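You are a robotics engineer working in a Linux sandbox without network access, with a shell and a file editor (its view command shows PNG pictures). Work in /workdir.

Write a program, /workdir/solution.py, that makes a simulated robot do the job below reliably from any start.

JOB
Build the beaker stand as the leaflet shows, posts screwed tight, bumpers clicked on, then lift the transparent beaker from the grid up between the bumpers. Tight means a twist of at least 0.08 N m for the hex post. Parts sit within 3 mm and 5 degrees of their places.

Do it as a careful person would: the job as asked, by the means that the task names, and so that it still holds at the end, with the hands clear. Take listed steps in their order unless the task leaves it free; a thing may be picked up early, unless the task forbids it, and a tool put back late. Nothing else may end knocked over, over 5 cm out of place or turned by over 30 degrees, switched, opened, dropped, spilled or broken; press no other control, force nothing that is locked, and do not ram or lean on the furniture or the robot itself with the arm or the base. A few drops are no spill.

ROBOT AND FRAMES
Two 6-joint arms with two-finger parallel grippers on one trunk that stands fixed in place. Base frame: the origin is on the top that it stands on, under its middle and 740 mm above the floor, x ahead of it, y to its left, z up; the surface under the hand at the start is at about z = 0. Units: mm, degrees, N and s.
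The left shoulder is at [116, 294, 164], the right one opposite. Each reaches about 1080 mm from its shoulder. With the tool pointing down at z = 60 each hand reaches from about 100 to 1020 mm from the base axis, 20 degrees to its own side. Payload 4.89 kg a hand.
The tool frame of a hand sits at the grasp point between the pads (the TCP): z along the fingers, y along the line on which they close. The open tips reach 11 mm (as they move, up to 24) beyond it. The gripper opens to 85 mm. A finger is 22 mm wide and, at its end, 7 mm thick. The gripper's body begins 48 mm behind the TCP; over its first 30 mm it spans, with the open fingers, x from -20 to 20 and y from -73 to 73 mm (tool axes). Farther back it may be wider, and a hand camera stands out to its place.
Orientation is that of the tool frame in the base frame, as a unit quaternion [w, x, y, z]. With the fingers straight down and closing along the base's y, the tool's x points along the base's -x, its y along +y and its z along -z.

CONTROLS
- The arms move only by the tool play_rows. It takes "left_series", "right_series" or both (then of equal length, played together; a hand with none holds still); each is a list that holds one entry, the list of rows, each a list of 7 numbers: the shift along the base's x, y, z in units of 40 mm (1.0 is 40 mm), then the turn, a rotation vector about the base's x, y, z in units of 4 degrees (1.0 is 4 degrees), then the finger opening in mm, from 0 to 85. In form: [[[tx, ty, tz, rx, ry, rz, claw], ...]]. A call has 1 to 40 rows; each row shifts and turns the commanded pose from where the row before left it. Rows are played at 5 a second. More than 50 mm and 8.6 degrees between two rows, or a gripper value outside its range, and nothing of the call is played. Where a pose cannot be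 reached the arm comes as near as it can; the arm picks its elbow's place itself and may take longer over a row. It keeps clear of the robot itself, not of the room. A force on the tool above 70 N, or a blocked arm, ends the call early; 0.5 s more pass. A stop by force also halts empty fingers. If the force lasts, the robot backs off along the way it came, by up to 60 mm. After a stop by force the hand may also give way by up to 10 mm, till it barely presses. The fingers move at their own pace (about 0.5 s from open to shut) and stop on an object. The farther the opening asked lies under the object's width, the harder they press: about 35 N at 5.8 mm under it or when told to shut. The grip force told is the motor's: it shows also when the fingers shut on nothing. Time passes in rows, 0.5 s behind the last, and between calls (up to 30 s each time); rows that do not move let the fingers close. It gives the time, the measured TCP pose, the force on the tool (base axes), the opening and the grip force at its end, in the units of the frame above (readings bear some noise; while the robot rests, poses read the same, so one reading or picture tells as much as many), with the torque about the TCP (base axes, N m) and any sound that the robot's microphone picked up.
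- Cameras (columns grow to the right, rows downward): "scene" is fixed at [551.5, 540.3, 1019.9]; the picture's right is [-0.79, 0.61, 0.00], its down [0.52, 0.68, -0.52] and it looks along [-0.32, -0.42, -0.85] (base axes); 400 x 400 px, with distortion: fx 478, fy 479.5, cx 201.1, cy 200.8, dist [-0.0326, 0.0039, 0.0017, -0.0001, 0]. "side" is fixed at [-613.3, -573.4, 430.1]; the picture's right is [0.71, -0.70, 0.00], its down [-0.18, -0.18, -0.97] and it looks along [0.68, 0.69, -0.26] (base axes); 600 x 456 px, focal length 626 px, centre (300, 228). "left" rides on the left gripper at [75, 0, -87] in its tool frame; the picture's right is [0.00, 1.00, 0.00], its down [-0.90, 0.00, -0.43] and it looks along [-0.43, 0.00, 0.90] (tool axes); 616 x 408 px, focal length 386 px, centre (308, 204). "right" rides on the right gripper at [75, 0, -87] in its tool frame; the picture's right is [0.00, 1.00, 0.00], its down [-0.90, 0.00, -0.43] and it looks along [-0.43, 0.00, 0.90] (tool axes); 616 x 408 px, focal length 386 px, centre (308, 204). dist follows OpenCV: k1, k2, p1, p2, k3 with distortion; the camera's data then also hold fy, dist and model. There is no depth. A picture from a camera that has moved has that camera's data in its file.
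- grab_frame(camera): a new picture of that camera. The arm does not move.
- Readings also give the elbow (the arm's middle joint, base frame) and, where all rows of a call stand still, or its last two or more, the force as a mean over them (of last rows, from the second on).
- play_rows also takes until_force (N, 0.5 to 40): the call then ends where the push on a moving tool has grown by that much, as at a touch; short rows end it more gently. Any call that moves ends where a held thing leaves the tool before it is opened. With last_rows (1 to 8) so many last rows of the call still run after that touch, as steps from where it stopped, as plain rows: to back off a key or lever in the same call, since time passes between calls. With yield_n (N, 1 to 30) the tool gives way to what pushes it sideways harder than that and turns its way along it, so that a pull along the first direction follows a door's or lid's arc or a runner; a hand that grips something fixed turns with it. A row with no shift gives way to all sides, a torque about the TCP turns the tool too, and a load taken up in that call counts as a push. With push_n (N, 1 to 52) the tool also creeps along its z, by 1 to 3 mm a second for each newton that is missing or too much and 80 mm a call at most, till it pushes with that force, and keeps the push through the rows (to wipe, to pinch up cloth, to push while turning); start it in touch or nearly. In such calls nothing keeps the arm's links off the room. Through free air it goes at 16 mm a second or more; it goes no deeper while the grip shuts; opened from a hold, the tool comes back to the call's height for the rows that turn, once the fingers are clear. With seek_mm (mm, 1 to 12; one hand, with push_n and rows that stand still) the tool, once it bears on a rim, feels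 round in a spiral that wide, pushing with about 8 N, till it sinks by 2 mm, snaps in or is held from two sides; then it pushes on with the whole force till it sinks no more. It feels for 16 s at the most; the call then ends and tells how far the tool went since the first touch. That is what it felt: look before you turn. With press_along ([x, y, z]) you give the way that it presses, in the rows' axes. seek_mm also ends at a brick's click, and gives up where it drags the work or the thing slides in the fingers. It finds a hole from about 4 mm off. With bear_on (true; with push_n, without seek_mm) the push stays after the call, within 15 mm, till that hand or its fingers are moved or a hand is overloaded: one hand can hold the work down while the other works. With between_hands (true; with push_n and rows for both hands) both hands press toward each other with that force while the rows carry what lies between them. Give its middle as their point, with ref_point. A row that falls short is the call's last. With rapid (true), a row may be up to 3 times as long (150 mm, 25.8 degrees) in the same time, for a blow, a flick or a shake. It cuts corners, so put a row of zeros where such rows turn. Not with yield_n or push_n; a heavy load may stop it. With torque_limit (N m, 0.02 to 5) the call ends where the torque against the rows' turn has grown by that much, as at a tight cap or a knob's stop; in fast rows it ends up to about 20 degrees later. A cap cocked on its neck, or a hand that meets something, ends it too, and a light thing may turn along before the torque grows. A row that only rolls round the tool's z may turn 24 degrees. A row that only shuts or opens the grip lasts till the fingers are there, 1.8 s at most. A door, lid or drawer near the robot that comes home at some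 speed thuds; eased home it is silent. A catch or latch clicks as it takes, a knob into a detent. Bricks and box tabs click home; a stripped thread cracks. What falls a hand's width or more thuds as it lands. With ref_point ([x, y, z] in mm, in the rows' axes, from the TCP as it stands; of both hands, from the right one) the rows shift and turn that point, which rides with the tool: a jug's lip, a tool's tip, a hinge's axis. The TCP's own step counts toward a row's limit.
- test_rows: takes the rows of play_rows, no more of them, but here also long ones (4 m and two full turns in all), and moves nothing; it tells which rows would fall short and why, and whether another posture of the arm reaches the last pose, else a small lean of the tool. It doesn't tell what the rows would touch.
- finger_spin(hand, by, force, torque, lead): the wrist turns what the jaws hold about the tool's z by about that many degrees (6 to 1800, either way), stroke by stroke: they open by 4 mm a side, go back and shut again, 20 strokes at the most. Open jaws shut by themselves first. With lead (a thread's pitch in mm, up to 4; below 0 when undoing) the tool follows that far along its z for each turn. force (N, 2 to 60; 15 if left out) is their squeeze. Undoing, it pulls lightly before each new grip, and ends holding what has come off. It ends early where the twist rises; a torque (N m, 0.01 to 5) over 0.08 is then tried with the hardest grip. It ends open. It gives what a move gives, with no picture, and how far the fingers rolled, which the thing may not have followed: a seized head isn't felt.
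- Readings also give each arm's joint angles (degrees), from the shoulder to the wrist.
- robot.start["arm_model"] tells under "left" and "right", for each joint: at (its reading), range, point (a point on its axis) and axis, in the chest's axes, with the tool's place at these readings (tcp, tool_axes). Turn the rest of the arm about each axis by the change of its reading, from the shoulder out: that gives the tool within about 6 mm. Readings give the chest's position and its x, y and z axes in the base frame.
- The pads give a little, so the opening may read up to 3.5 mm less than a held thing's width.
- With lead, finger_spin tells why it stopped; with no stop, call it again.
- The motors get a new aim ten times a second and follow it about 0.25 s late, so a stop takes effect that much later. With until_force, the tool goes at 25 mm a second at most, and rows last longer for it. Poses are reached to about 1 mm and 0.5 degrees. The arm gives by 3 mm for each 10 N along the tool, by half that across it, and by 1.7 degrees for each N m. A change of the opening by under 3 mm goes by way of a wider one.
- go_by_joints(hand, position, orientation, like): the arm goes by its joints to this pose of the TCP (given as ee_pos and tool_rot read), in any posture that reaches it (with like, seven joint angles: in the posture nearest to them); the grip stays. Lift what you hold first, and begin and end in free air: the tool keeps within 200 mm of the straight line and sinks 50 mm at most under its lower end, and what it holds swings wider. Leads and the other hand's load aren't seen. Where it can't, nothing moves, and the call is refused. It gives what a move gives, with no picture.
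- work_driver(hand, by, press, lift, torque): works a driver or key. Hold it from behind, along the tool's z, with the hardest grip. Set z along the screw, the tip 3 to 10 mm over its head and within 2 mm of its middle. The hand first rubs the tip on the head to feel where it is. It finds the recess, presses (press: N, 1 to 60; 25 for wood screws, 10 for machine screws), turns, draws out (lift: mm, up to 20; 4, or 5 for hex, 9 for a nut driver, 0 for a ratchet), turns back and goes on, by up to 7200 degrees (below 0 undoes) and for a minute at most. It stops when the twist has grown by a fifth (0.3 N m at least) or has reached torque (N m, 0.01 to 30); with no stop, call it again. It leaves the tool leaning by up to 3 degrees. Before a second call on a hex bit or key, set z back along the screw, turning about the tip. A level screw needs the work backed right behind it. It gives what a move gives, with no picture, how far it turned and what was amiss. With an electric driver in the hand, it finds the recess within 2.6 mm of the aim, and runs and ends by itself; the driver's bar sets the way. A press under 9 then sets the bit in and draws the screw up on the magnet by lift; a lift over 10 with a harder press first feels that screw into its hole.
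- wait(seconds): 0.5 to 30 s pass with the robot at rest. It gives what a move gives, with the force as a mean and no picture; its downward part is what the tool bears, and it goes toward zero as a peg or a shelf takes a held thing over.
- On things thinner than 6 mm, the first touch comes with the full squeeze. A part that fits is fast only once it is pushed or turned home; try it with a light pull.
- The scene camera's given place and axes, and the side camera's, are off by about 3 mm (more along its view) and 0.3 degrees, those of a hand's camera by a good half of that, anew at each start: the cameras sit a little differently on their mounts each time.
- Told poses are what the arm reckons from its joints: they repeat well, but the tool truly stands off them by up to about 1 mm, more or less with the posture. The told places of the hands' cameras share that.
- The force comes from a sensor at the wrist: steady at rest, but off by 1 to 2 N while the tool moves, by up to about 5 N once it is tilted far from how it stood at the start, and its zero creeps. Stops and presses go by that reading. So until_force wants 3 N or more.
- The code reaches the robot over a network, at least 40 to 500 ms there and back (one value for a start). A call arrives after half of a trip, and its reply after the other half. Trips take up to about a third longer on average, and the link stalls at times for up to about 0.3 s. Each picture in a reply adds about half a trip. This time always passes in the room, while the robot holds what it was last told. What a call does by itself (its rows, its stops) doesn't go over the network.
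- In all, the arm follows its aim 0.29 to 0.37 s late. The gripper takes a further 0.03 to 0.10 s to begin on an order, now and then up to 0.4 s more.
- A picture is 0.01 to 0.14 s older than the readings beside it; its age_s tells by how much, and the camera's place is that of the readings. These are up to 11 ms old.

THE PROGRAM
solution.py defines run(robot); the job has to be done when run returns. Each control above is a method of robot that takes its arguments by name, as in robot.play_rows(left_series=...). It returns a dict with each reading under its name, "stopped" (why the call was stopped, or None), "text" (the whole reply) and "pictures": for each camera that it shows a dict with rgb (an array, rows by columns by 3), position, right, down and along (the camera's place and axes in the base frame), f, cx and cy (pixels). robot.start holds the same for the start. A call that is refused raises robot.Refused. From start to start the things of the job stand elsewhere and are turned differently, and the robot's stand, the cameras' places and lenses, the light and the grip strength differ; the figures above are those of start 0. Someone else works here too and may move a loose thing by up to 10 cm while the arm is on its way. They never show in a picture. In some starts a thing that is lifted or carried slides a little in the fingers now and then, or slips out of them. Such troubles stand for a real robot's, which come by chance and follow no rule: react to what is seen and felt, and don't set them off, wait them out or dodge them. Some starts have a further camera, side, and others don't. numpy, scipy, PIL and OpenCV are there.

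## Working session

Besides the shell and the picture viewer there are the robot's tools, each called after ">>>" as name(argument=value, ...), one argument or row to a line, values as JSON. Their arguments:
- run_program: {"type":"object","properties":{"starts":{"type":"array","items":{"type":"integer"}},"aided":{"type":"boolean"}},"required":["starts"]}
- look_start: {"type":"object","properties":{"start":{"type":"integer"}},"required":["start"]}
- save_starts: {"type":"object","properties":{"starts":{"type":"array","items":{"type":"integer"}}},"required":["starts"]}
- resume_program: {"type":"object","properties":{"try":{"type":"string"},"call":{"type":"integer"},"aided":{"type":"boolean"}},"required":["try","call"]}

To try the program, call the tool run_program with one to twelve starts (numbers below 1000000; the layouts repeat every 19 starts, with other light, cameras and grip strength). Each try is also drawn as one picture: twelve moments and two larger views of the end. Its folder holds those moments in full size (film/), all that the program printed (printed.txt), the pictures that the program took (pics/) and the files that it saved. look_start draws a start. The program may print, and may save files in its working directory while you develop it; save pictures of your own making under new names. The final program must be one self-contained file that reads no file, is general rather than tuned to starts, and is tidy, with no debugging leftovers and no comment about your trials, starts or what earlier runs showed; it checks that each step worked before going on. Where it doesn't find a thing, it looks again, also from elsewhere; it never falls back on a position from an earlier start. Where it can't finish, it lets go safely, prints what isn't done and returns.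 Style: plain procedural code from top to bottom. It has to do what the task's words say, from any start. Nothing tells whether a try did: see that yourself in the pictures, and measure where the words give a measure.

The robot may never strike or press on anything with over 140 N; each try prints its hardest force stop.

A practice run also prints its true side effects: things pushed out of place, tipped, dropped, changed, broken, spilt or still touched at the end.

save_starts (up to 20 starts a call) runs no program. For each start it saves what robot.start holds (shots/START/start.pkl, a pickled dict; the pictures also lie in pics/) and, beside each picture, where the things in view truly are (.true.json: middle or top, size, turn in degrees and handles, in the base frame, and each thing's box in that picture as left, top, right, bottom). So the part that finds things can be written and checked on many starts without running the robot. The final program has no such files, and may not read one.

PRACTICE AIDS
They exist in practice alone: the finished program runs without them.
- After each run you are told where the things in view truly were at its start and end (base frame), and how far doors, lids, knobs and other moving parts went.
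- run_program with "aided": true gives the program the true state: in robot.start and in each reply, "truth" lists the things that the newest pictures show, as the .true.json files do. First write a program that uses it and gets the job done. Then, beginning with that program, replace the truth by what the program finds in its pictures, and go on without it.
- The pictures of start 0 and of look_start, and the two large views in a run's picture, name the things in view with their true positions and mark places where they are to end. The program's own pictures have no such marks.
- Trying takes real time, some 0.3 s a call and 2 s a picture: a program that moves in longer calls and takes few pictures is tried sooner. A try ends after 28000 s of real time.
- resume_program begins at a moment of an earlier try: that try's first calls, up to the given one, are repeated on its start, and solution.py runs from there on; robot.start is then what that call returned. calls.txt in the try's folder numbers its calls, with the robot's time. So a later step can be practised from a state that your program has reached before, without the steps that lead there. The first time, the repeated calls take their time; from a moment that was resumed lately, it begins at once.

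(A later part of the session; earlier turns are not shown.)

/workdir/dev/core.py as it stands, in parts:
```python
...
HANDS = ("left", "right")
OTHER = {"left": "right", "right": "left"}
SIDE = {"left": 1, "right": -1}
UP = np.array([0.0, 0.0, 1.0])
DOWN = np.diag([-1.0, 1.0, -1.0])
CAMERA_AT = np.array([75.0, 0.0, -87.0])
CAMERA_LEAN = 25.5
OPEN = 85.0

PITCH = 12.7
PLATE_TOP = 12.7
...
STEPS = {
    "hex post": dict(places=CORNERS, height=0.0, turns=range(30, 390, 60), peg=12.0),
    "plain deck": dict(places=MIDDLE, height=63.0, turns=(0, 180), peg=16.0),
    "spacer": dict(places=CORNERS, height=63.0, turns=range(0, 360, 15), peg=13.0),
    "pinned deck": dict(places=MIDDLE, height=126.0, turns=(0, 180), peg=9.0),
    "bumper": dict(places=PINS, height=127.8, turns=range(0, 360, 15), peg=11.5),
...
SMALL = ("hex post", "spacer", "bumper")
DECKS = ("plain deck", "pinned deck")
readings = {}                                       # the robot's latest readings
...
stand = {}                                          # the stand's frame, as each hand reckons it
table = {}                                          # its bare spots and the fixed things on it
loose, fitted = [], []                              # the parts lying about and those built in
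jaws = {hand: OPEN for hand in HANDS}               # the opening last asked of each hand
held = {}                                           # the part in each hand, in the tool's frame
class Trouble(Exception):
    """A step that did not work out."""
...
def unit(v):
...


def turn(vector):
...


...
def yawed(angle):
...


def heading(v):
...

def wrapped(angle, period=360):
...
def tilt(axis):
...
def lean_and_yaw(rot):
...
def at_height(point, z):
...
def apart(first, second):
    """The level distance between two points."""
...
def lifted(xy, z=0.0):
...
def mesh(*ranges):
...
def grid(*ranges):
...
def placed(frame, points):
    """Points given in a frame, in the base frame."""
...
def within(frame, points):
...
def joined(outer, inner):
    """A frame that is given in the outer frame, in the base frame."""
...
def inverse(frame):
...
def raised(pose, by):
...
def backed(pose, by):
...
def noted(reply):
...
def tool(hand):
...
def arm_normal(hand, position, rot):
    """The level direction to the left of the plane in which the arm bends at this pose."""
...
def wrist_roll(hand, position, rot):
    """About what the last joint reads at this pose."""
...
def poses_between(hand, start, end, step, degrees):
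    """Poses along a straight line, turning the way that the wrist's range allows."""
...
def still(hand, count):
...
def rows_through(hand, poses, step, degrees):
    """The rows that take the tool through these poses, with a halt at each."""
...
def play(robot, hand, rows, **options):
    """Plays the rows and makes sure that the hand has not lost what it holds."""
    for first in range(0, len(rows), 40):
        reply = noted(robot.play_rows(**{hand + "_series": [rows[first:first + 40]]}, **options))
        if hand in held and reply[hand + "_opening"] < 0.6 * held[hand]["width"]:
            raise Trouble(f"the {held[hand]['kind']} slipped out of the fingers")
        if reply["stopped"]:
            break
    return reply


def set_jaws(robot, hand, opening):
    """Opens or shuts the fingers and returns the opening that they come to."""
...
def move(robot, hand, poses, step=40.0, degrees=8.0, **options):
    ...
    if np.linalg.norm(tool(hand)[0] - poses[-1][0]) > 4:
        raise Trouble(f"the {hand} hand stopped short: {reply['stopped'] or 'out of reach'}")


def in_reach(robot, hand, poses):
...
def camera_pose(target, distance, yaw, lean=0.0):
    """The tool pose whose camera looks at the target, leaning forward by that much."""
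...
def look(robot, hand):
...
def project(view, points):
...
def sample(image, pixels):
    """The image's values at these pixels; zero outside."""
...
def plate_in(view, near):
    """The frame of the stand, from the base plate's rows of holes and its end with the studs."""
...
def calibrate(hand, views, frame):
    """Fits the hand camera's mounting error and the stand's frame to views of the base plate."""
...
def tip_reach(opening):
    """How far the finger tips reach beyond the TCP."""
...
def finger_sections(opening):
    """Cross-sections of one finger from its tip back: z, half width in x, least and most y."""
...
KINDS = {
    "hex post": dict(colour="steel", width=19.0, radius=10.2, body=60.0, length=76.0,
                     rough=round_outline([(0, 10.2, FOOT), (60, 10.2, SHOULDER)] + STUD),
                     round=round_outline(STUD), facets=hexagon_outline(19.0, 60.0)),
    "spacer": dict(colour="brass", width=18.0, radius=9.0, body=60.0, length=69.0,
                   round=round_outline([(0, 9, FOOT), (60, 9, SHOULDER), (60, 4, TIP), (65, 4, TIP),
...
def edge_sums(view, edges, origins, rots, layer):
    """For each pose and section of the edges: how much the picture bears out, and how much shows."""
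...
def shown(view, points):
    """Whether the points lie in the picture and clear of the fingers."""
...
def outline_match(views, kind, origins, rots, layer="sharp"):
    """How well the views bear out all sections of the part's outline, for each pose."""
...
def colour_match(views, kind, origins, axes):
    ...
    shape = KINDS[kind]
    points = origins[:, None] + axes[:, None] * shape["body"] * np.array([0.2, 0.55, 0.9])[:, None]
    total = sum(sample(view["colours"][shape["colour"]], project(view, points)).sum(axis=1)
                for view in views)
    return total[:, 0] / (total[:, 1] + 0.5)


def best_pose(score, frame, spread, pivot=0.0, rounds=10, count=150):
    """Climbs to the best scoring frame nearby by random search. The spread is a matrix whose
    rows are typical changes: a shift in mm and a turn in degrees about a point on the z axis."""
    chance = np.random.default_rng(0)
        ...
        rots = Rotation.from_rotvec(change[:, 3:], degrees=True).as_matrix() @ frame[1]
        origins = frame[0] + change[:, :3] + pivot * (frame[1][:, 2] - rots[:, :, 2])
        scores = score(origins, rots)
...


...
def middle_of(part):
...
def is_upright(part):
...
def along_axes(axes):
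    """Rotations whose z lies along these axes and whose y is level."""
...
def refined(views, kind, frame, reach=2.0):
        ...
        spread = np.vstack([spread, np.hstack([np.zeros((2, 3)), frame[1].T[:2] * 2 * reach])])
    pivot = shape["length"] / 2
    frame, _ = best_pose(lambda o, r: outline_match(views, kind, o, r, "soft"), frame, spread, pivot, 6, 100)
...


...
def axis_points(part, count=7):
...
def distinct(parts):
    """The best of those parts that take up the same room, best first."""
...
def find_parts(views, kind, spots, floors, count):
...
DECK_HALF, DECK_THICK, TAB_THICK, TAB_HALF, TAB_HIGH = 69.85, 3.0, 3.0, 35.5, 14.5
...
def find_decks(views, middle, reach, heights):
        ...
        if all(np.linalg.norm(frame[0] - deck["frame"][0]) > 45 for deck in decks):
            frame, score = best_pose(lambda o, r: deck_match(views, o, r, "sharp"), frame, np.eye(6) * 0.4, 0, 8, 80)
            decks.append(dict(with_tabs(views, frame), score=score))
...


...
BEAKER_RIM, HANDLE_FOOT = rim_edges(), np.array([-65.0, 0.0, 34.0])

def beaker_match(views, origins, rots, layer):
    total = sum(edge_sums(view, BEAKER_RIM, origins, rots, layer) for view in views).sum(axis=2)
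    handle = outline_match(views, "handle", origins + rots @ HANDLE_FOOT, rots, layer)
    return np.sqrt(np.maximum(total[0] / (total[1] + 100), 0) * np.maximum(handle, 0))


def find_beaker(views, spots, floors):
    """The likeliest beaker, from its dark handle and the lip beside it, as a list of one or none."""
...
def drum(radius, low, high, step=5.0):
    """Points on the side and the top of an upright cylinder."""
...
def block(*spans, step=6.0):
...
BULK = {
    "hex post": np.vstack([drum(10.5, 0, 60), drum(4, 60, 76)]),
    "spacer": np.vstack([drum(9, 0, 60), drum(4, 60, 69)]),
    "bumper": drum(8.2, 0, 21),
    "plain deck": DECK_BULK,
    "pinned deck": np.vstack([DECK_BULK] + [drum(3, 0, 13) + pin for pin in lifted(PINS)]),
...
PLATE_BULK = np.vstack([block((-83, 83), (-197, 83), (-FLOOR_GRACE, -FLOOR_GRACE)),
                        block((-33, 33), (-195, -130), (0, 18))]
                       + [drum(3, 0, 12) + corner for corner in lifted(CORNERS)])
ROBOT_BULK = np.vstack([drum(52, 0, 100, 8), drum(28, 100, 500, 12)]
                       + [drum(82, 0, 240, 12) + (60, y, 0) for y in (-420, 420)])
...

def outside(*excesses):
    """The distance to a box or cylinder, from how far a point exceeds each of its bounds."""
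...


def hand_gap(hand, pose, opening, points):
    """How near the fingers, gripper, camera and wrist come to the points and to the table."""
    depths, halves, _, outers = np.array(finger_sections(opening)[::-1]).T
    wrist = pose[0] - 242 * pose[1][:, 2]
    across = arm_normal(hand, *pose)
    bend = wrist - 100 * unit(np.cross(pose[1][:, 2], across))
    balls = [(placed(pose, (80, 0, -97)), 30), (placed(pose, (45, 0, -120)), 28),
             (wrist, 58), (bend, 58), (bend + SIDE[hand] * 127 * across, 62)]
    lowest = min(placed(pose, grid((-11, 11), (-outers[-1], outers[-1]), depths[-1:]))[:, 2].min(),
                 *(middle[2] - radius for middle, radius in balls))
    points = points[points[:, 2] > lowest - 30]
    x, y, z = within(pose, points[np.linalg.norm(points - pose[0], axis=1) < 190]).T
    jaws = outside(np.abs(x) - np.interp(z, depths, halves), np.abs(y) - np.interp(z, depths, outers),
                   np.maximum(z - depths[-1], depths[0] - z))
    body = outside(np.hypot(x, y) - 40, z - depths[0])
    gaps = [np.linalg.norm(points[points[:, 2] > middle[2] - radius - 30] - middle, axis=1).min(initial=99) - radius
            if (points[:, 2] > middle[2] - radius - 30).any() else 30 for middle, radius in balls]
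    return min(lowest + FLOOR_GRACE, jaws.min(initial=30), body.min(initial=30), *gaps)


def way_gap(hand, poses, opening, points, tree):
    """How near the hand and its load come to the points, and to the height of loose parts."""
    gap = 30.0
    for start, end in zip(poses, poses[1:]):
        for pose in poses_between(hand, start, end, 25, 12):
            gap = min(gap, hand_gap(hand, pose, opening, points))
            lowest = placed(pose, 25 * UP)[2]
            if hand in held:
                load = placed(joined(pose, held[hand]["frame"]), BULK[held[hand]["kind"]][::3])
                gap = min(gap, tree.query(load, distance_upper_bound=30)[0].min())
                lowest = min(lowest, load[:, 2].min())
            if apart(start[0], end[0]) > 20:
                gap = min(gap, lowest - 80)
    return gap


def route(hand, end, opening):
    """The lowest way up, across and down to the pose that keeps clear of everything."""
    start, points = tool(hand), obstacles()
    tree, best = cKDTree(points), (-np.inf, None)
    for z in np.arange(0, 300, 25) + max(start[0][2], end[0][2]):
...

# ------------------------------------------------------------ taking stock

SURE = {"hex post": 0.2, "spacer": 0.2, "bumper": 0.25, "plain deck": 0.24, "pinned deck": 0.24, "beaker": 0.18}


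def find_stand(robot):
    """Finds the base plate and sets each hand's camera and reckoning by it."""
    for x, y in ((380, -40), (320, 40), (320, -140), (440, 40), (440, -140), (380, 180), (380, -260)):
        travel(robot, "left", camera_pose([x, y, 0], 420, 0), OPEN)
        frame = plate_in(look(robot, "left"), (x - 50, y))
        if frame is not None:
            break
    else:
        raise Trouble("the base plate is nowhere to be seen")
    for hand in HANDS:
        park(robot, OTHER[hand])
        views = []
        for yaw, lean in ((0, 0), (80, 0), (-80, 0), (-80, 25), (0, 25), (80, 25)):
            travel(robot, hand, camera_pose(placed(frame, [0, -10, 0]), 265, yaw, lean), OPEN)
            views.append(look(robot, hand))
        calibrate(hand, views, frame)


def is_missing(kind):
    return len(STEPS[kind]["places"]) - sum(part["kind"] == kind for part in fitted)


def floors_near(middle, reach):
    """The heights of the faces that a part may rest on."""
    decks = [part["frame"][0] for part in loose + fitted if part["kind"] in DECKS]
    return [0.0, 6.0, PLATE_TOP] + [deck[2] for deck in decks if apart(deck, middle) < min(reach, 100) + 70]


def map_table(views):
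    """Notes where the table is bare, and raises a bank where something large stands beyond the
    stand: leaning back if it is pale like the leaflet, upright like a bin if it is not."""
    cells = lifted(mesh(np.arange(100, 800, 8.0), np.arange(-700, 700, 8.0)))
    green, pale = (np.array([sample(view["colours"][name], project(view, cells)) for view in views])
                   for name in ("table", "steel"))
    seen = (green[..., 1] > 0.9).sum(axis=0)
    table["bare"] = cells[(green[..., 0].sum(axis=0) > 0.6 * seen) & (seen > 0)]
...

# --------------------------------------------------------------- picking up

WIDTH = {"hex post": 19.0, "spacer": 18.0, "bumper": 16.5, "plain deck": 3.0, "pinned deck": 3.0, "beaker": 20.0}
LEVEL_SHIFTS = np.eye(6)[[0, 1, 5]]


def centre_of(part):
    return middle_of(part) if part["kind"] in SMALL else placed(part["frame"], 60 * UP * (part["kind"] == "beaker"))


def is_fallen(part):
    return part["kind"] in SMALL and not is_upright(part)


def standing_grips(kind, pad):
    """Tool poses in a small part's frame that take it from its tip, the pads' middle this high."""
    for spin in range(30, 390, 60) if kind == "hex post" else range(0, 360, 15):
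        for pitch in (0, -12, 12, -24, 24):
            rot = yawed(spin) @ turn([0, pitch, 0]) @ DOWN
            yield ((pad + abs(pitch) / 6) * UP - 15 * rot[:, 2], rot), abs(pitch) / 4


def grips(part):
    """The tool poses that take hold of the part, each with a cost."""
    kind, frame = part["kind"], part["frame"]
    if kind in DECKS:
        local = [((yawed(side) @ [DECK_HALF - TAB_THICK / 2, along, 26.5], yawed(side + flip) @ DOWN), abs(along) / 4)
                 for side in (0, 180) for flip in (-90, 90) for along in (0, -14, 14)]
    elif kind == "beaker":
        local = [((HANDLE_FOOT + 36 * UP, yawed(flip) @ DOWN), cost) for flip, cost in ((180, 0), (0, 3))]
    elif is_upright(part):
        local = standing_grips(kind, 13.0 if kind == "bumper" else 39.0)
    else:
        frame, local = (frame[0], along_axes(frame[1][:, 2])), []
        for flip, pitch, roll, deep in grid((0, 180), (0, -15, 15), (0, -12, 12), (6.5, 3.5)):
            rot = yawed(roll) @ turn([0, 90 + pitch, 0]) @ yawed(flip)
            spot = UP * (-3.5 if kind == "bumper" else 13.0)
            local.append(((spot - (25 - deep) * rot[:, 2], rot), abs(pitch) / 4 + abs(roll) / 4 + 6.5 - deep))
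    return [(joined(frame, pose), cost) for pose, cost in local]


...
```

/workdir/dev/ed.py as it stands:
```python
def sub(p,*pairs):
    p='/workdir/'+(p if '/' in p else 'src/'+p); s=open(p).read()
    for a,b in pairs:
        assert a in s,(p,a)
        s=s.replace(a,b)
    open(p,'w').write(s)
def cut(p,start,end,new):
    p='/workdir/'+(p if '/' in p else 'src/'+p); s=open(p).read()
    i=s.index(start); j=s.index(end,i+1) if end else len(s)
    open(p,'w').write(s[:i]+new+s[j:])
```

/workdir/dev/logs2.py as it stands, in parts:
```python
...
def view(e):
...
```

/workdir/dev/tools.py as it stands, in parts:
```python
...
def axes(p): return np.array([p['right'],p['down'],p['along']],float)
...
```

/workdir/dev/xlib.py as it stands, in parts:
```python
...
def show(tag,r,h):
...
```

View /workdir/tmp/a.png

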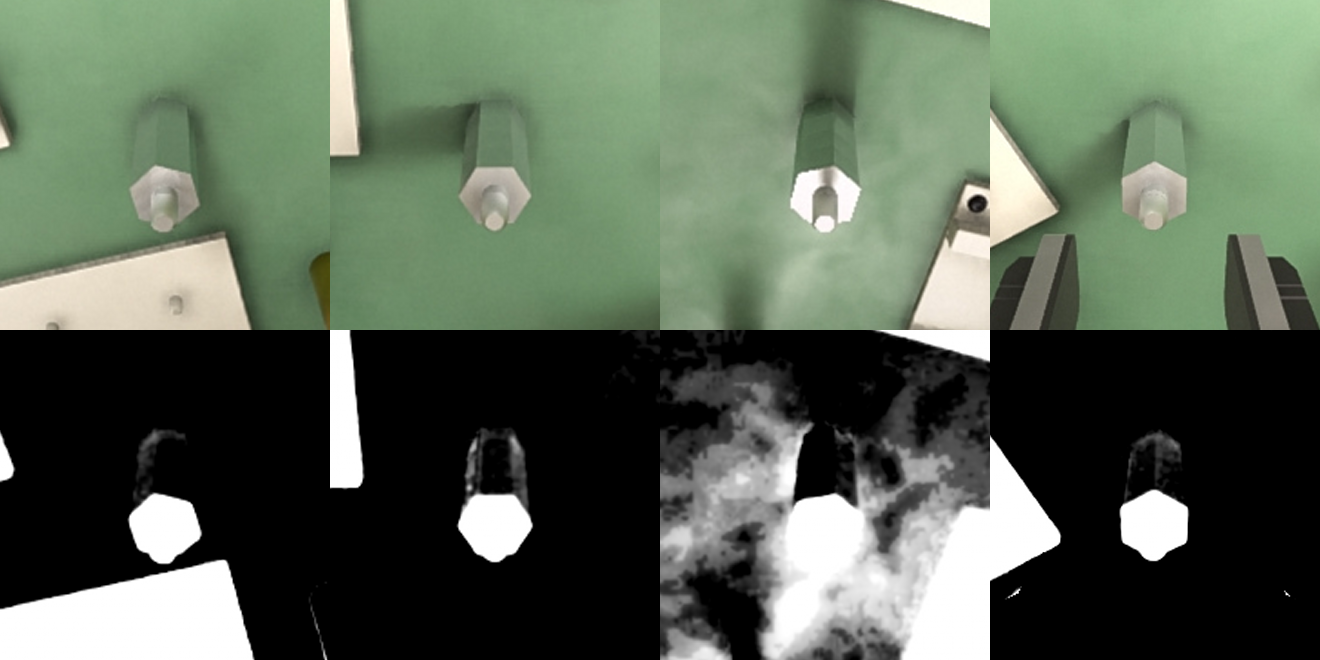

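```bash
cd /workdir && python3 - <<'E'
import sys; sys.path.insert(0,'dev')
from ed import *
# ---- base
sub('a_base.py',('OPEN = 85.0\n','OPEN = 85.0\nSLIDE = 35.0        # the room left under a carried part, in case it slides in the fingers\n'),
('''table = {}  ''','''nudge = {hand: np.zeros(3) for hand in HANDS}       # where each hand feels the stand, less that
table = {}  '''),
('''jaws = {hand''','''doubts = []                                         # the sightings that have led to nothing
jaws = {hand'''))
# ---- motion
sub('b_motion.py',('''            raise Trouble(f"the {held[hand]['kind']} slipped out of the fingers")''','''            raise Trouble(f"the {held.pop(hand)['kind']} slipped out of the fingers")'''),
("{reply['stopped'] or 'out of reach'}","{reply['stopped'] or 'it is held back'}"))
# ---- outlines
sub('d_outline.py',('''    points = origins[:, None] + axes[:, None] * shape["body"] * np.array([0.2, 0.55, 0.9])[:, None]
''','''    shares = (0.5, 0.9, 1.0, 1.12) if kind == "hex post" else (0.2, 0.55, 0.9)  # its sides mirror the table
    points = origins[:, None] + axes[:, None] * shape["body"] * np.array(shares)[:, None]
'''),
('pivot=0.0, rounds=10','pivot=(0, 0, 0), rounds=10'),('about a point on the z axis.','about a point in the frame.'),
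('pivot * (frame[1][:, 2] - rots[:, :, 2])','(frame[1] - rots) @ pivot'))
sub('e_parts.py',('pivot = shape["length"] / 2','pivot = UP * shape["length"] / 2'))
sub('f_deck.py',('np.eye(6) * 0.4, 0, 8, 80)','np.eye(6) * 0.4, rounds=8, count=80)'))
sub('g_beaker.py',('''def beaker_match(views, origins, rots, layer):
    total = sum(edge_sums(view, BEAKER_RIM, origins, rots, layer) for view in views).sum(axis=2)
    handle = outline_match(views, "handle", origins + rots @ HANDLE_FOOT, rots, layer)
    return np.sqrt(np.maximum(total[0] / (total[1] + 100), 0) * np.maximum(handle, 0))
''','''def rim_match(views, origins, rots, layer):
    total = sum(edge_sums(view, BEAKER_RIM, origins, rots, layer) for view in views).sum(axis=2)
    return np.maximum(total[0] / (total[1] + 100), 0)


def beaker_match(views, origins, rots, layer):
    handle = outline_match(views, "handle", origins + rots @ HANDLE_FOOT, rots, layer)
    return np.sqrt(rim_match(views, origins, rots, layer) * np.maximum(handle, 0))
'''))
# ---- room
cut('h_room.py','ROBOT_BULK = ','def outside(','''ARM_BASE = np.array([60.0, 420.0])
ROBOT_BULK = np.vstack([drum(52, 0, 100, 8), drum(28, 100, 500, 12)]
                       + [drum(82, 0, 240, 12) + lifted(ARM_BASE * (1, side)) for side in (-1, 1)])


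def bulk(part):
    return placed(part["frame"], BULK[part["kind"]])


def obstacles(but=None):
    """Points on all that is known to stand on the table."""
    plate = [placed(frame, PLATE_BULK) for frame in stand.values()][:1]
    parts = fitted + [part for kind in STEPS for part in likely(kind)]
    return np.vstack([ROBOT_BULK, table.get("fixed", ROBOT_BULK[:1])] + plate
                     + [bulk(part) for part in parts if part is not but])


''')
cut('h_room.py','def hand_gap(',None,'''def hand_gap(hand, pose, opening, points):
    """How near the fingers, gripper, camera and wrist come to the points; 0 if they touch the table."""
    depths, halves, _, outers = np.array(finger_sections(opening)[::-1]).T
    wrist = pose[0] - 242 * pose[1][:, 2]
    across = arm_normal(hand, *pose)
    bend = wrist - 100 * unit(np.cross(pose[1][:, 2], across))
    balls = [(placed(pose, (80, 0, -97)), 30), (placed(pose, (45, 0, -120)), 28),
             (wrist, 58), (bend, 58), (bend + SIDE[hand] * 127 * across, 62)]
    lowest = min(placed(pose, grid((-11, 11), (-outers[-1], outers[-1]), depths[-1:]))[:, 2].min(),
                 *(middle[2] - radius - 10 for middle, radius in balls))
    if lowest < 0:
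        return 0.0
    points = points[points[:, 2] > lowest - 30]
    x, y, z = within(pose, points[np.linalg.norm(points - pose[0], axis=1) < 190]).T
    fingers = outside(np.abs(x) - np.interp(z, depths, halves), np.abs(y) - np.interp(z, depths, outers),
                      np.maximum(z - depths[-1], depths[0] - z))
    gaps = [fingers, outside(np.hypot(x, y) - 40, z - depths[0])]
    points = points[np.hypot(*(np.abs(points[:, :2]) - ARM_BASE).T) > 85]     # the arms mind their bases
    gaps += [np.linalg.norm(points[points[:, 2] > middle[2] - radius - 30] - middle, axis=1) - radius
             for middle, radius in balls]
    return np.concatenate(gaps).min(initial=30)


def way_gap(hand, poses, opening, points, tree):
    """How near the hand and its load come to the points, and to the height of loose parts."""
    gap = 30.0
    for start, end in zip(poses, poses[1:]):
        for pose in poses_between(hand, start, end, 25, 12):
            gap = min(gap, hand_gap(hand, pose, opening, points))
            lowest = placed(pose, 25 * UP)[2]
            if hand in held:
                load = placed(joined(pose, held[hand]["frame"]), BULK[held[hand]["kind"]][::3])
                gap = min(gap, tree.query(np.vstack([load, load - 22 * UP]), distance_upper_bound=30)[0].min())
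                lowest = min(lowest, load[:, 2].min())
            if apart(start[0], end[0]) > 20:
                gap = min(gap, lowest - 80)
    return gap


def route(robot, hand, end, opening):
    """The lowest way up, across and down to the pose that is in reach and keeps clear of
    everything, else the roomiest; None if there is none."""
    start, points = tool(hand), obstacles()
    tree, top, narrow = cKDTree(points), max(start[0][2], end[0][2]), []
    for z in [*np.arange(top, max(top + 1, 430), 25), *np.arange(start[0][2], top, 25)[::-1]]:
        first, last = (at_height(start[0], z), start[1]), (at_height(end[0], z), end[1])
        middle = np.array([400.0, SIDE[hand] * 80, z])
        for via in ([], [(last[0], first[1])], [(first[0], last[1])], [(middle, first[1]), (middle, last[1])]):
            way = [first, *via, last]
            if all(abs(wrist_roll(hand, *pose)) < 170 for pose in via):
                gap = way_gap(hand, way, max(opening, readings[hand + "_opening"]), points, tree)
                if gap >= 18 and in_reach(robot, hand, way + [end]):
                    return way + [end]
                if 5 < gap < 18:
                    narrow.append((gap - z / 100, way + [end]))
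    narrow.sort(key=lambda option: -option[0])
    return next((way for _, way in narrow[:8] if in_reach(robot, hand, way)), None)


def travel(robot, hand, end, opening=0.0):
    """Takes the hand to the pose and tells whether there was a way."""
    way = route(robot, hand, end, opening)
    if way is not None:
        jaws[hand] = opening
        move(robot, hand, way, *((15, 4) if hand in held and held[hand]["kind"] not in SMALL else (40, 8)))
    return way is not None


def park(robot, hand):
    pose = np.array([380.0, SIDE[hand] * 600, 380.0]), DOWN
    if np.linalg.norm(tool(hand)[0] - pose[0]) > 10 and not travel(robot, hand, pose, jaws[hand]):
        raise Trouble(f"the {hand} hand finds no way aside")


def roomy_holds(hand, options, openings, points):
    """Of the options (pose, cost), the poses that the hand can come down to and rise from,
    the roomiest and cheapest first."""
    rated, middle = [], options[0][0][0]
    points = points[np.linalg.norm(points - middle, axis=1) < 560]
    for pose, cost in sorted(options, key=lambda option: option[1]):
        if sum(worth > 14 - cost for worth, _ in rated) >= 12:
            break
        roll = abs(wrist_roll(hand, *pose))
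        gap = 14.0 if roll < 165 else 0.0
        for by, opening in ((0, openings[1]), *((by, openings[0]) for by in (0, 25, 50, 80))):
            if gap > 3:
                gap = min(gap, hand_gap(hand, raised(pose, by), opening, points))
        if gap > 3:
            rated.append((gap - cost - roll / 100, pose))
    return [pose for _, pose in sorted(rated, key=lambda option: -option[0])]


def best_hold(robot, hand, options, openings, points):
    """The best of the roomy poses that is in reach; None if there is none."""
    poses = roomy_holds(hand, options, openings, points)
    for pose in poses[:8] + poses[8::max(1, len(poses) // 24)]:
        by_way = raised(pose, max(90, tool(hand)[0][2] - pose[0][2]))
        if in_reach(robot, hand, [by_way, pose]) or in_reach(robot, hand, [raised(pose, 90), pose]):
            return pose
    return None
''')
open('src/i_look.py','w').write('''

# ------------------------------------------------------------ taking stock

# The score that a sighting must have to be noted at all.
LEAST = {"hex post": 0.2, "spacer": 0.22, "bumper": 0.27, "plain deck": 0.24, "pinned deck": 0.24, "beaker": 0.15}


def missing(kind):
    return len(STEPS[kind]["places"]) - sum(part["kind"] == kind for part in fitted)


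def centre_of(part):
    return middle_of(part) if part["kind"] in SMALL else placed(part["frame"], 60 * UP * (part["kind"] == "beaker"))


def times_doubted(part):
    return sum(other["kind"] == part["kind"] and apart(centre_of(other), centre_of(part)) < 20 for other in doubts)


def likely(kind):
    """The best sightings of loose parts of this kind: as many as are missing, and all very good ones."""
    parts = sorted((part for part in loose if part["kind"] == kind),
                   key=lambda part: 0.05 * min(times_doubted(part), 2) - part["score"])
    return [part for k, part in enumerate(parts)
            if k < missing(kind) or (missing(kind) and part["score"] > LEAST[kind] + 0.13)]


def view_from(robot, hand, pose):
    """The picture from this pose, as a list of one; empty if the hand cannot get there."""
    reached = in_reach(robot, hand, [pose]) and travel(robot, hand, pose, OPEN)
    return [look(robot, hand)] if reached else []


def find_stand(robot):
    """Finds the base plate and sets each hand's camera and reckoning by it."""
    for x, y in ((380, -40), (320, 40), (320, -140), (400, 60), (400, -140), (380, 180), (380, -260)):
        views = view_from(robot, "left", camera_pose([x, y, 0], 420, 0))
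        frame = plate_in(views[0], (x - 50, y)) if views else None
        if frame is not None:
            break
    else:
        raise Trouble("the base plate is nowhere to be seen")
    for hand in HANDS:
        park(robot, OTHER[hand])
        views = []
        for yaw, lean in ((0, 0), (80, 0), (-80, 0), (-80, 25), (0, 25), (80, 25)):
            views += view_from(robot, hand, camera_pose(placed(frame, [0, -10, 0]), 265, yaw, lean))
        calibrate(hand, views, frame)


def map_table(views):
    """Notes where the table is bare, where parts may lie, the wall behind, and a bank where something
    large stands beyond the stand: leaning back if it is pale like the leaflet, else upright like a bin."""
    cells = lifted(mesh(np.arange(20, 800, 8.0), np.arange(-760, 760, 8.0)))
    green, pale = (np.array([sample(view["colours"][name], project(view, cells)) for view in views])
                   for name in ("table", "steel"))
    seen = (green[..., 1] > 0.9).sum(axis=0)
    bare = green[..., 0].sum(axis=0) > 0.6 * np.maximum(seen, 1)
    wide = cv2.morphologyEx(bare.astype(np.uint8), cv2.MORPH_OPEN, np.ones((5, 5), np.uint8)) > 0
    low, high = cells[wide].min(axis=0), cells[wide].max(axis=0)
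    inside = (cells[..., 0] <= high[0]) & (cells[..., 1] >= low[1]) & (cells[..., 1] <= high[1])
    covered = inside & (seen > 0) & (green[..., 0].max(axis=0) < 0.5) & (cells[..., 0] > stand["left"][0][0] + 115)
    for deck in loose:
        covered &= np.abs(within(deck["frame"], cells)[..., :2]).max(axis=-1) > 85
    covered = cv2.morphologyEx(covered.astype(np.uint8), cv2.MORPH_OPEN, np.ones((5, 5), np.uint8))
    count, labels = cv2.connectedComponents(covered)
    points = [block((high[0] + 30, high[0] + 30), (-700, 700), (0, 600), step=20)]
    for label in range(1, count):
        own = labels == label
        depth = 8.0 * np.cumsum(own, axis=0)
        if pale[..., 0].sum(axis=0)[own].sum() > 0.5 * seen[own].sum() and own.any(axis=0).sum() > 20:
            points.append((cells + np.minimum(1.75 * depth, 270)[..., None] * UP)[own])
        else:
            points += [cells[own & (depth < 120)] + z * UP for z in range(10, 140, 20)]
    table.update(bare=cells[bare & inside], taken=cells[~(bare & inside)], fixed=np.vstack(points),
                 open=cKDTree(cells[inside & (np.cumsum(covered, axis=0) == 0)][:, :2]))


def on_table(points):
    return table["open"].query(points[..., :2])[0] < 8 if "open" in table else points[..., 0] > 0


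def sightings(views, middle, reach, kind):
    """What in the views looks like a part of this kind within reach of the middle."""
    if kind in DECKS:
        heights = [18.0] + [PLATE_TOP + 63 * k for k in (1, 2) if apart(middle, stand["left"][0]) < reach + 70]
        return find_decks(views, middle, reach + 100, heights)
    spots = grid(*(np.arange(at - reach, at + reach, 2.5) for at in middle[:2]))
    spots = spots[(np.linalg.norm(spots - middle[:2], axis=1) < reach + 15) & on_table(spots)]
    spots = spots[np.any([shown(view, lifted(spots, 20)) for view in views], axis=0)]
    if not len(spots):
        return []
    decks = [part["frame"][0] for part in loose + fitted if part["kind"] in DECKS]
    floors = [0.0, 6.0, PLATE_TOP] + [deck[2] for deck in decks if apart(deck, middle) < reach + 70]
    if kind == "beaker":
        return find_beaker(views, spots, floors + [31.0])
    return find_parts(views, kind, spots, floors, 10 if reach > 300 else 5)


def take_stock(views, middle, reach, kinds=tuple(STEPS)):
    """Replaces what is known of the loose parts within reach of the middle by what the views show."""
    def is_outdated(part):
        return (part["kind"] in kinds and apart(centre_of(part), middle) < reach
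                and sum(shown(view, centre_of(part)) for view in views) >= 2)

    def is_built_in(part):
        built = [ROBOT_BULK] + [bulk(other) for other in fitted if other["kind"] in SMALL]
        if part["kind"] in DECKS:
            return any(other["kind"] in DECKS and np.linalg.norm(other["frame"][0] - part["frame"][0]) < 8
                       for other in fitted)
        return part["kind"] in SMALL and np.median(cKDTree(np.vstack(built)).query(axis_points(part))[0]) < 11.5

    wanted = [kind for kind in kinds if missing(kind)]
    if all(kind in wanted for kind in DECKS):
        wanted.remove(DECKS[0])
    found = [part for kind in wanted for part in sightings(views, middle, reach, kind)]
    loose[:] = [part for part in loose if missing(part["kind"]) and not is_outdated(part)] + [
        part for part in found
        if part["score"] > LEAST[part["kind"]] and missing(part["kind"]) and not is_built_in(part)
        and apart(centre_of(part), middle) < reach and on_table(centre_of(part))]
    loose[:] = [part for part in loose if part["kind"] not in SMALL] + distinct(
        [part for part in loose if part["kind"] in SMALL])


def survey(robot):
    """Looks over the whole table; each further time from other places and at another angle."""
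    table["surveys"] = table.get("surveys", -1) + 1
    yaw, lean, shift = ((0, 0, 0), (30, 10, 30), (-30, 10, -30))[table["surveys"] % 3]
    views, middle = [], stand["left"][0]
    for hand, lanes in (("right", (-170, -340)), ("left", (360, 170, -20))):
        park(robot, OTHER[hand])
        for k, y in enumerate(lanes):
            for x in np.linspace(170, middle[0] + 125, 3)[::(-1) ** k]:
                views += view_from(robot, hand, camera_pose([x + shift, middle[1] + y + shift, 0], 400, yaw, lean))
    take_stock(views, middle, 620, DECKS)
    if "fixed" not in table:
        map_table(views)
    take_stock(views, middle, 620, SMALL + ("beaker",))


def views_around(robot, hand, target, distance, count=3):
    """Pictures of the target from sides as different as the room around it allows."""
    park(robot, OTHER[hand])
    points, options = obstacles(), []
    screens = cKDTree(np.vstack([ROBOT_BULK] + [bulk(part) for part in fitted]))
    for yaw in range(0, 360, 15):
        for further in range(0, 160, 40):
            pose = camera_pose(target, distance + further, yaw, CAMERA_LEAN)
            if abs(wrist_roll(hand, *pose)) < 165 and hand_gap(hand, pose, OPEN, points) > 20:
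                sight = np.linspace(target, placed(pose, CAMERA_AT), 60)[8:]
                worth = (1 - further / 300) * (1.0 if screens.query(sight)[0].min() > 9 else 0.1)
                options.append((worth, yaw, pose))
                break
    chosen = []
    while options and len(chosen) < count:
        worth = [each * min([110 - abs(wrapped(yaw)) / 20] + [abs(wrapped(yaw - other)) for other, _ in chosen])
                 for each, yaw, _ in options]
        _, yaw, pose = options.pop(int(np.argmax(worth)))
        if in_reach(robot, hand, [pose]):
            chosen.append((yaw, pose))
    poses = sorted((pose for _, pose in chosen), key=lambda pose: wrist_roll(hand, *pose))
    views = [look(robot, hand) for pose in poses[::-1 if wrist_roll(hand, *tool(hand)) > 0 else 1]
             if travel(robot, hand, pose, OPEN)]
    if len(views) < 2:
        raise Trouble(f"the {hand} hand finds no place to look from")
    return views


def matcher(views, kind, in_hand=False):
    """The function that scores poses of such a part in the views."""
    if kind in SMALL:
        return lambda origins, rots, layer: outline_match(views, kind, origins, rots, layer)
    match = deck_match if kind in DECKS else rim_match if in_hand else beaker_match
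    return lambda origins, rots, layer: match(views, origins, rots, layer)


def resighted(match, part, spread, pivot=(0, 0, 0)):
    """The part where it scores best, after changes like the rows of the spread."""
    frame, _ = best_pose(lambda o, r: match(o, r, "soft"), part["frame"], spread, pivot, 6, 100)
    frame, score = best_pose(lambda o, r: match(o, r, "sharp"), frame, spread / 3, pivot, 8, 100)
    return dict(part, frame=frame, score=score)
''')
open('src/j_work.py','w').write('''

# --------------------------------------------------------------- picking up

WIDTH = {"hex post": 19.0, "spacer": 18.0, "bumper": 16.5, "plain deck": 3.0, "pinned deck": 3.0, "beaker": 20.0}


def is_fallen(part):
    return part["kind"] in SMALL and not is_upright(part)


def in_hand(hand):
    """The held part, in the base frame."""
    return dict(held[hand], frame=joined(tool(hand), held[hand]["frame"]))


def spins(kind):
    return range(30, 390, 60) if kind == "hex post" else range(0, 360, 15)


def standing_grips(kind):
    """Tool poses in a small part's frame that take it from its tip, each with a cost."""
    pads = ((13.0, 0.0),) if kind == "bumper" else ((24.0, 0.0), (39.0, 4.0))
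    for spin, pitch, aside in grid(spins(kind), (0, -12, 12, -24, 24, -36, 36), (0, -6, 6)):
        rot = yawed(spin) @ turn([0, pitch, 0]) @ DOWN
        for pad, cost in pads:
            middle = (pad + abs(pitch) / 8) * UP + aside * yawed(spin)[:, 0]
            yield (middle - 15 * rot[:, 2], rot), cost + abs(pitch) / 4 + abs(aside) / 2


def lying_grips(kind):
    """Tool poses in the frame of a lying part, x down, that take it from above near its foot."""
    for flip, pitch, roll, deep, along in grid((0, 180), (0, -15, 15, -30, 30), (0, -12, 12), (6.5, 3.5), (0, 1)):
        rot = yawed(roll) @ turn([0, 90 + pitch, 0]) @ yawed(flip)
        spot = UP * ((-3.5, -3.5)[int(along)] if kind == "bumper" else (13.0, 3.0)[int(along)])
        yield (spot - (25 - deep) * rot[:, 2], rot), abs(pitch) / 4 + abs(roll) / 4 + 6.5 - deep + 3 * along


def grips(part):
    """The tool poses that take hold of the part, each with a cost."""
    kind, frame = part["kind"], part["frame"]
    if kind in DECKS:
        local = [((yawed(side) @ [DECK_HALF - TAB_THICK / 2, along, 26.0], yawed(side + flip) @ DOWN), abs(along) / 3)
                 for side, flip, along in grid((0, 180), (-90, 90), (0, -14, 14))]
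    elif kind == "beaker":
        local = [((HANDLE_FOOT + 20 * UP, yawed(flip) @ DOWN), cost) for flip, cost in ((180, 0), (0, 10))]
    elif is_upright(part):
        local = standing_grips(kind)
    else:
        frame, local = (frame[0], along_axes(frame[1][:, 2])), lying_grips(kind)
    return [(joined(frame, pose), cost) for pose, cost in local]


def take_hold(robot, hand, part, opening):
    """Shuts the fingers on the part and checks that it is between them."""
    width = set_jaws(robot, hand, 0)
    if not 0.8 * WIDTH[part["kind"]] - 1 < width < WIDTH[part["kind"]] + 4:
        set_jaws(robot, hand, opening)
        raise Trouble(f"the fingers did not shut on the {part['kind']}")
    origin, rot = joined(inverse(tool(hand)), part["frame"])
    if part["kind"] in SMALL:
        axis = unit(rot[:, 2] * [1, 0, 1])
        origin, rot = origin * [1, 0, 1], turn(np.degrees(np.cross(rot[:, 2], axis))) @ rot
    held[hand] = dict(part, frame=(origin, rot), width=width, sideways=part["kind"] in SMALL and rot[2, 2] > -0.7)


def grasp(robot, hand, part):
    """Takes hold of a loose part, after a last look from above it. Tells whether there was room."""
    kind = part["kind"]
    opening = WIDTH[kind] + 16
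    park(robot, OTHER[hand])
    grip = best_hold(robot, hand, grips(part), (opening, WIDTH[kind]), obstacles(but=part))
    if grip is None or not travel(robot, hand, raised(grip, 85 if kind in SMALL else 70), opening):
        return False
    again = resighted(matcher([look(robot, hand)], kind), part, 1.5 * np.eye(6)[[0, 1, 5]],
                      within(part["frame"], centre_of(part)))
    shift = centre_of(again) - centre_of(part)
    if again["score"] < 0.6 * LEAST[kind] or np.linalg.norm(shift) > 5:
        raise Trouble(f"the {kind} is no longer where it was seen")
    grip = grip[0] + shift / 2, grip[1]
    move(robot, hand, [raised(grip, 65), grip], step=5, until_force=6)
    take_hold(robot, hand, dict(part, frame=(part["frame"][0] + shift / 2, part["frame"][1])), opening)
    loose[:] = [other for other in loose if other is not part]
    return True


def check_hold(robot, hand):
    """Looks at the held part and notes how far it has slid down and, if it hangs to one side, turned."""
    pose, part = tool(hand), in_hand(hand)
    match = matcher([look(robot, hand)], part["kind"], in_hand=True)
    lopsided = part["kind"] not in SMALL or part["sideways"]
    pads = placed(pose, 15 * UP)
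    aside, rise, angle = grid((-0.5, 0, 0.5), np.arange(-40, 16, 1.0), range(-24, 25, 2) if lopsided else (0,)).T
    turns = Rotation.from_rotvec(angle[:, None] * pose[1][:, 1], degrees=True).as_matrix()
    origins = pads + turns @ (part["frame"][0] - pads) + rise[:, None] * UP
    rots = turns @ part["frame"][1]
    scores = sum(match(origins + aside[:, None] * pose[1][:, 1], rots, layer) for layer in ("soft", "sharp"))
    k = np.argmax(scores - np.abs(rise) / 1000 - np.abs(angle) / 150)
    if scores[k] > 0.2:
        part["frame"] = origins[k], rots[k]
        if part["kind"] not in SMALL:
            spread = np.kron(np.eye(2), pose[1].T) * np.array([0.6, 0.3, 0.6, 0.5, 0.6, 0.6])[:, None]
            part = resighted(match, part, spread, within(part["frame"], pads))
        held[hand]["frame"] = joined(inverse(pose), part["frame"])


def hand_over(robot, hand):
    """Passes a part that was picked up lying to the other hand, which takes it from its tip."""
    taker, kind = OTHER[hand], held[hand]["kind"]
    axis, own = unit([0, -SIDE[hand], 1]), held[hand]["frame"][1][:, 2]
    rots = [Rotation.align_vectors([axis, (sense, 0, 0)], [own, (0, 1, 0)])[0].as_matrix() for sense in (-1, 1)]
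    meeting = np.array([stand[hand][0][0] + 60, 0, 250])
    if not travel(robot, hand, (meeting, min(rots, key=lambda rot: rot[2, 2]))):
        raise Trouble("the hands find no way to each other")
    check_hold(robot, hand)
    part = in_hand(hand)
    beyond = 34.0 if kind == "bumper" else 54.0
    grip = max((joined(part["frame"], (beyond * UP, yawed(spin) @ DOWN)) for spin in spins(kind)),
               key=lambda pose: pose[1][:, 0] @ tool(hand)[1][:, 2])
    opening = WIDTH[kind] + 16
    set_jaws(robot, taker, opening)
    move(robot, taker, [raised(backed(grip, 200), 40), backed(grip, 70)])
    again = resighted(matcher([look(robot, taker)], kind), part, np.eye(6)[:3])
    grip = grip[0] + again["frame"][0] - part["frame"][0], grip[1]
    move(robot, taker, [backed(grip, 65), grip], step=4, until_force=5)
    take_hold(robot, taker, again, opening)
    let_go(robot, hand)
    move(robot, hand, [backed(tool(hand), 120)], step=15)
    park(robot, hand)
    return taker


def place_of(part):
    """The free place on the stand where the part already sits; None if it sits on none."""
    kind, (origin, rot) = part["kind"], joined(inverse(stand["left"]), part["frame"])
    step = STEPS[kind]
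    turned = kind in SMALL or min(abs(wrapped(heading(rot[:, 0]) - angle)) for angle in step["turns"]) < 3
    low = -2.5 < origin[2] - step["height"] < (6 if kind == "hex post" else 3)
    level = tilt(rot[:, 2]) < (4 if kind in SMALL else 1.5)
    return next((place for place in free_places(kind)
                 if turned and low and level and apart(origin, place) < 3 and kind != "beaker"), None)


def free_places(kind):
    return [place for place in STEPS[kind]["places"]
            if not any(part["kind"] == kind and (part["place"] == place).all() for part in fitted)]


def fetch(robot, part):
    """Takes a close look at the part and picks it up, upright. Returns the hand that holds it."""
    kind, least = part["kind"], LEAST[part["kind"]] + (0 if times_doubted(part) else 0.05)
    for _ in range(3):
        spot = centre_of(part)
        hands = HANDS if spot[1] > (stand["left"][0][1] - 40) / 2 else HANDS[::-1]
        hands = hands[::-1] if times_doubted(part) % 3 == 2 and abs(spot[1]) < 200 else hands
        loose[:] = [other for other in loose if other is not part] + [dict(part, score=LEAST[kind] + 0.14)]
        views = views_around(robot, hands[0], spot, 230 if kind in SMALL else 280)
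        loose.pop()
        take_stock(views, spot, 130)
        near = [other for other in loose
                if other["kind"] == kind and other["score"] > least and apart(centre_of(other), spot) < 130]
        if not near:
            raise Trouble(f"a closer look shows no {kind} there")
        part = min(near, key=lambda other: apart(centre_of(other), spot))
        if apart(centre_of(part), spot) < 25:
            break
    hand = next((hand for hand in hands if grasp(robot, hand, part)), None)
    if hand is None:
        raise Trouble(f"there is no room to take hold of the {kind}")
    if place_of(part) is None:
        move(robot, hand, [raised(tool(hand), 25)], step=6)
    return hand_over(robot, hand) if held[hand]["sideways"] else hand


# -------------------------------------------------------------- setting down

def lower(robot, hand, briskly, slowly):
    """Goes down by these two stretches, or until the hand meets something."""
    steps = [3] * round(briskly / 3) + [1] * round(slowly)
    return play(robot, hand, [[0, 0, -step / 40, 0, 0, 0, 0] for step in steps], until_force=4)


def let_go(robot, hand):
    set_jaws(robot, hand, held.pop(hand)["width"] + 12)


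def hover_over(robot, hand, goals, height):
    """Carries the held part to that height over one of the goal frames and returns that frame;
    None if the hand has no room at any of them."""
    width, points = held[hand]["width"], obstacles()
    points = points[np.linalg.norm(points[:, :2] - goals[0][0][:2], axis=1) > 6]
    poses = [joined(goal, inverse(held[hand]["frame"])) for goal in goals]
    pose = best_hold(robot, hand, [(pose, 0) for pose in poses], (width + 12, width), points)
    if pose is None or not travel(robot, hand, raised(pose, height)):
        return None
    goal = next(goal for goal, each in zip(goals, poses) if each is pose)
    check_hold(robot, hand)
    move(robot, hand, [raised(joined(goal, inverse(held[hand]["frame"])), height)], step=8, degrees=3)
    return goal


def put_aside(robot, hand):
    """Sets the held part down on a bare stretch of the table, on the hand's own side."""
    kind, spots = held[hand]["kind"], table["bare"]
    reach = np.linalg.norm(spots[:, :2] - ARM_BASE * (1, SIDE[hand]), axis=1)
    spots = spots[(spots[:, 0] > 160) & (SIDE[hand] * spots[:, 1] > -100) & (reach > 260) & (reach < 680)]
    room = np.minimum(cKDTree(obstacles()[:, :2]).query(spots[:, :2])[0], cKDTree(table["taken"]).query(spots)[0] + 20)
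    worth = np.minimum(room, 70 if kind in SMALL else 120) - np.linalg.norm(spots - tool(hand)[0], axis=1) / 30
    rest = held[hand]["frame"][1] if held[hand]["sideways"] else np.eye(3)
    if held[hand]["sideways"]:
        rest = turn([0, -np.degrees(np.arcsin(rest[2, 2])) * np.sign(rest[0, 2]), 0]) @ DOWN @ rest
    for _ in range(12):
        spot = spots[np.argmax(worth)]
        worth[np.linalg.norm(spots - spot, axis=1) < 40] = -np.inf
        spot = spot - UP * (BULK[kind] @ rest[2]).min()
        goal = hover_over(robot, hand, [(spot, yawed(angle) @ rest) for angle in range(0, 360, 30)], SLIDE + 5)
        if goal is not None:
            lower(robot, hand, SLIDE - 5, 25)
            loose.append(dict(kind=kind, frame=goal, score=0.5))
            let_go(robot, hand)
            move(robot, hand, [raised(tool(hand), 80)], step=15)
            return
    raise Trouble(f"there is no room to put the {kind} aside")


def goal_at(hand, kind, place, angle=0):
    origin, rot = joined(stand[hand], (lifted(place, STEPS[kind]["height"]), yawed(angle)))
    return origin + nudge[hand], rot


def seat(robot, hand, place):
    """Lowers the held part onto its place, feeling for the stud or the pins if it meets their ends.
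    Tells whether it clicked."""
    kind = held[hand]["kind"]
    goals = [goal_at(hand, kind, place, angle) for angle in STEPS[kind]["turns"]]
    peg = STEPS[kind]["peg"]

    def is_high():
        return in_hand(hand)["frame"][0][2] - goals[0][0][2] > (8.0 if kind == "hex post" else 5.0)

    for attempt in range(3):
        if hover_over(robot, hand, goals, peg + SLIDE) is None:
            raise Trouble(f"the {hand} hand has no room at the {kind}'s place")
        reply = lower(robot, hand, SLIDE - 5, peg + 12)
        touched, heard = reply["stopped"], reply["text"]
        if is_high():
            check_hold(robot, hand)
        if is_high() and kind != "beaker":
            heard += play(robot, hand, still(hand, 4), push_n=8, press_along=[0, 0, -1])["text"]
        if is_high() and (kind in SMALL or (kind in DECKS and attempt > 0)):
            heard += play(robot, hand, still(hand, 3), push_n=8, seek_mm=4, press_along=[0, 0, -1])["text"]
        if touched and not is_high():
            return "snap" in heard
        move(robot, hand, [raised(tool(hand), peg + 10)], step=6)
    raise Trouble(f"the {kind} does not go down onto its place")


def level_yaw(hand):
    """The tool's orientation with its lean taken out."""
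    return yawed(lean_and_yaw(tool(hand)[1])[1]) @ DOWN


def screw_tight(robot, hand, foot):
    """Turns the hex post that stands on a stud between the open fingers until the twist rises."""
    move(robot, hand, [(at_height(foot, PLATE_TOP + 56), level_yaw(hand))], step=3, degrees=3)
    for _ in range(3):
        reply = noted(robot.finger_spin(hand=hand, by=1260, force=15, torque=0.15, lead=1.25))
        jaws[hand] = reply[hand + "_opening"]
        if "twist" in reply["text"]:
            return True
    return False


def press_home(robot, hand, foot):
    """Presses on a bumper's head with shut fingers, so that it clicks if it has not yet."""
    top = foot + KINDS["bumper"]["length"] * UP
    move(robot, hand, [raised(tool(hand), 30), (top + 50 * UP, level_yaw(hand))], step=10, degrees=4)
    set_jaws(robot, hand, 0)
    lower(robot, hand, 12, 20)
    heard = play(robot, hand, still(hand, 5), push_n=15)["text"]
    return "snap" in heard or abs(tool(hand)[0][2] - tip_reach(0) - top[2] + 1) < 3


def fit(robot, hand):
    """Builds the held part into the stand."""
    kind, clicked = held[hand]["kind"], False
    place = place_of(in_hand(hand))
    if place is None:
        about = cKDTree(np.vstack([ROBOT_BULK] + [bulk(part) for part in likely(kind)])[:, :2])
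        place = max(free_places(kind), key=lambda place: min(about.query(goal_at(hand, kind, place)[0][:2])[0], 50))
        clicked = seat(robot, hand, place)
    foot, rot = in_hand(hand)["frame"]
    goal = goal_at(hand, kind, place)[0]
    let_go(robot, hand)
    fast = True
    if kind == "hex post":
        fast = screw_tight(robot, hand, (foot + goal) / 2)
        nudge[hand] += fast * np.clip(at_height(tool(hand)[0] - goal, 0), -2, 2) / 2
    elif kind == "bumper" and not clicked:
        fast = press_home(robot, hand, goal)
    move(robot, hand, [raised(tool(hand), 75)], step=12)
    part = dict(kind=kind, frame=(goal, yawed(heading(rot[:, 0]))), place=place, score=0.5)
    (fitted if fast else loose).append(part)
    if not fast:
        raise Trouble(f"the {kind} is not fast")


def verify(robot, kind):
    """Looks at the parts of this kind on the stand. Those not seen in their places count as loose."""
    middle = placed(stand["left"], UP * (STEPS[kind]["height"] + 25))
    views = views_around(robot, "left", middle, 280 if kind == "beaker" else 250)
    for part in [part for part in fitted if part["kind"] == kind]:
        origin = goal_at("left", kind, part["place"])[0] - nudge["left"]
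        rots = np.array([part["frame"][1] @ yawed(angle) for angle in range(0, 60 if kind == "hex post" else 1, 3)])
        match = matcher(views, kind)
        rot = rots[np.argmax(match(np.tile(origin, (len(rots), 1)), rots, "sharp"))]
        spread = np.eye(6) if kind in DECKS else np.eye(6)[[0, 1, 2, 5]]
        seen = resighted(match, dict(part, frame=(origin, rot)), spread)
        offset = seen["frame"][0] - origin
        if seen["score"] < 0.6 * LEAST[kind] or np.abs(offset).max() > 2.5 or tilt(seen["frame"][1][:, 2]) > 1.5:
            fitted[:] = [other for other in fitted if other is not part]
            loose.append(dict(seen, score=0.5))
    if missing(kind):
        raise Trouble(f"a look at the stand does not show each {kind} in its place")


# ------------------------------------------------------------------ the job

def recover(robot):
    """After a mishap: draws the hands back and sets down what they hold."""
    for hand in sorted(HANDS, key=lambda hand: hand in held):
        for attempt in range(3):
            try:
                if attempt == 0 and tool(hand)[0][2] < 300:
                    pose = tool(hand)
                    high = hand not in held and pose[0][2] > 220
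                    play(robot, hand, rows_through(hand, [backed(pose, 70) if high else raised(pose, 70)], 10, 4))
                if hand in held:
                    put_aside(robot, hand)
                elif OTHER[hand] in held:
                    park(robot, hand)
                break
            except (Trouble, robot.Refused) as trouble:
                print("While making room:", trouble)


def next_part(robot, kind):
    """The loose part of this kind to take next, after a new survey if none is well seen."""
    for surveys in range(3):
        parts = [part for part in likely(kind) if surveys or part["score"] > LEAST[kind] + 0.07]
        if parts:
            return min(parts, key=lambda part: (times_doubted(part), is_fallen(part),
                                                apart(centre_of(part), stand["left"][0])))
        survey(robot)
    raise Trouble(f"no {kind} is to be seen")


def hemmed_in(kind):
    """A loose part of a later step that the hands could no longer take once the stand has grown."""
    order = list(STEPS)
    for later in SMALL:
        grown = [bulk(dict(kind=each, frame=goal_at("left", each, place)))
                 for each in order[:order.index(later) + 1] for place in STEPS[each]["places"]]
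        for part in likely(later) if order.index(later) > order.index(kind) else []:
            if apart(centre_of(part), stand["left"][0]) < 170 and not times_doubted(part):
                points = np.vstack([obstacles(but=part)] + grown)
                if all(len(roomy_holds(hand, grips(part), (WIDTH[later] + 18, WIDTH[later]), points)) < 3
                       for hand in HANDS):
                    return part
    return None


def build(robot, kind):
    """Does one step of the leaflet, trying again after each mishap."""
    for _ in range(8 + 4 * missing(kind)):
        part = None
        try:
            if not missing(kind):
                return verify(robot, kind)
            part = hemmed_in(kind) or next_part(robot, kind)
            hand = fetch(robot, part)
            fit(robot, hand) if part["kind"] == kind else put_aside(robot, hand)
        except (Trouble, robot.Refused) as trouble:
            print("Trying again:", trouble)
            doubts.extend([part] if part else [])
            recover(robot)
    raise Trouble(f"too many tries with the {kind}")


def run(robot):
    noted(robot.start)
    try:
        for hand in HANDS:
            park(robot, hand)
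        find_stand(robot)
        survey(robot)
        for kind in STEPS:
            build(robot, kind)
        for hand in HANDS:
            park(robot, hand)
    except (Trouble, robot.Refused) as trouble:
        print("Stopped:", trouble)
        recover(robot)
    left = [f"{missing(kind)} x {kind}" for kind in STEPS if missing(kind)]
    print("Not done: " + ", ".join(left) if left else "The stand is built and the beaker stands on it.")
''')
E
./build.sh; python3 -m pyflakes dev/core.py 2>&1 | head; wc -l dev/core.py
```

```text
python3.13: No module named pyflakes
1566 dev/core.py
```

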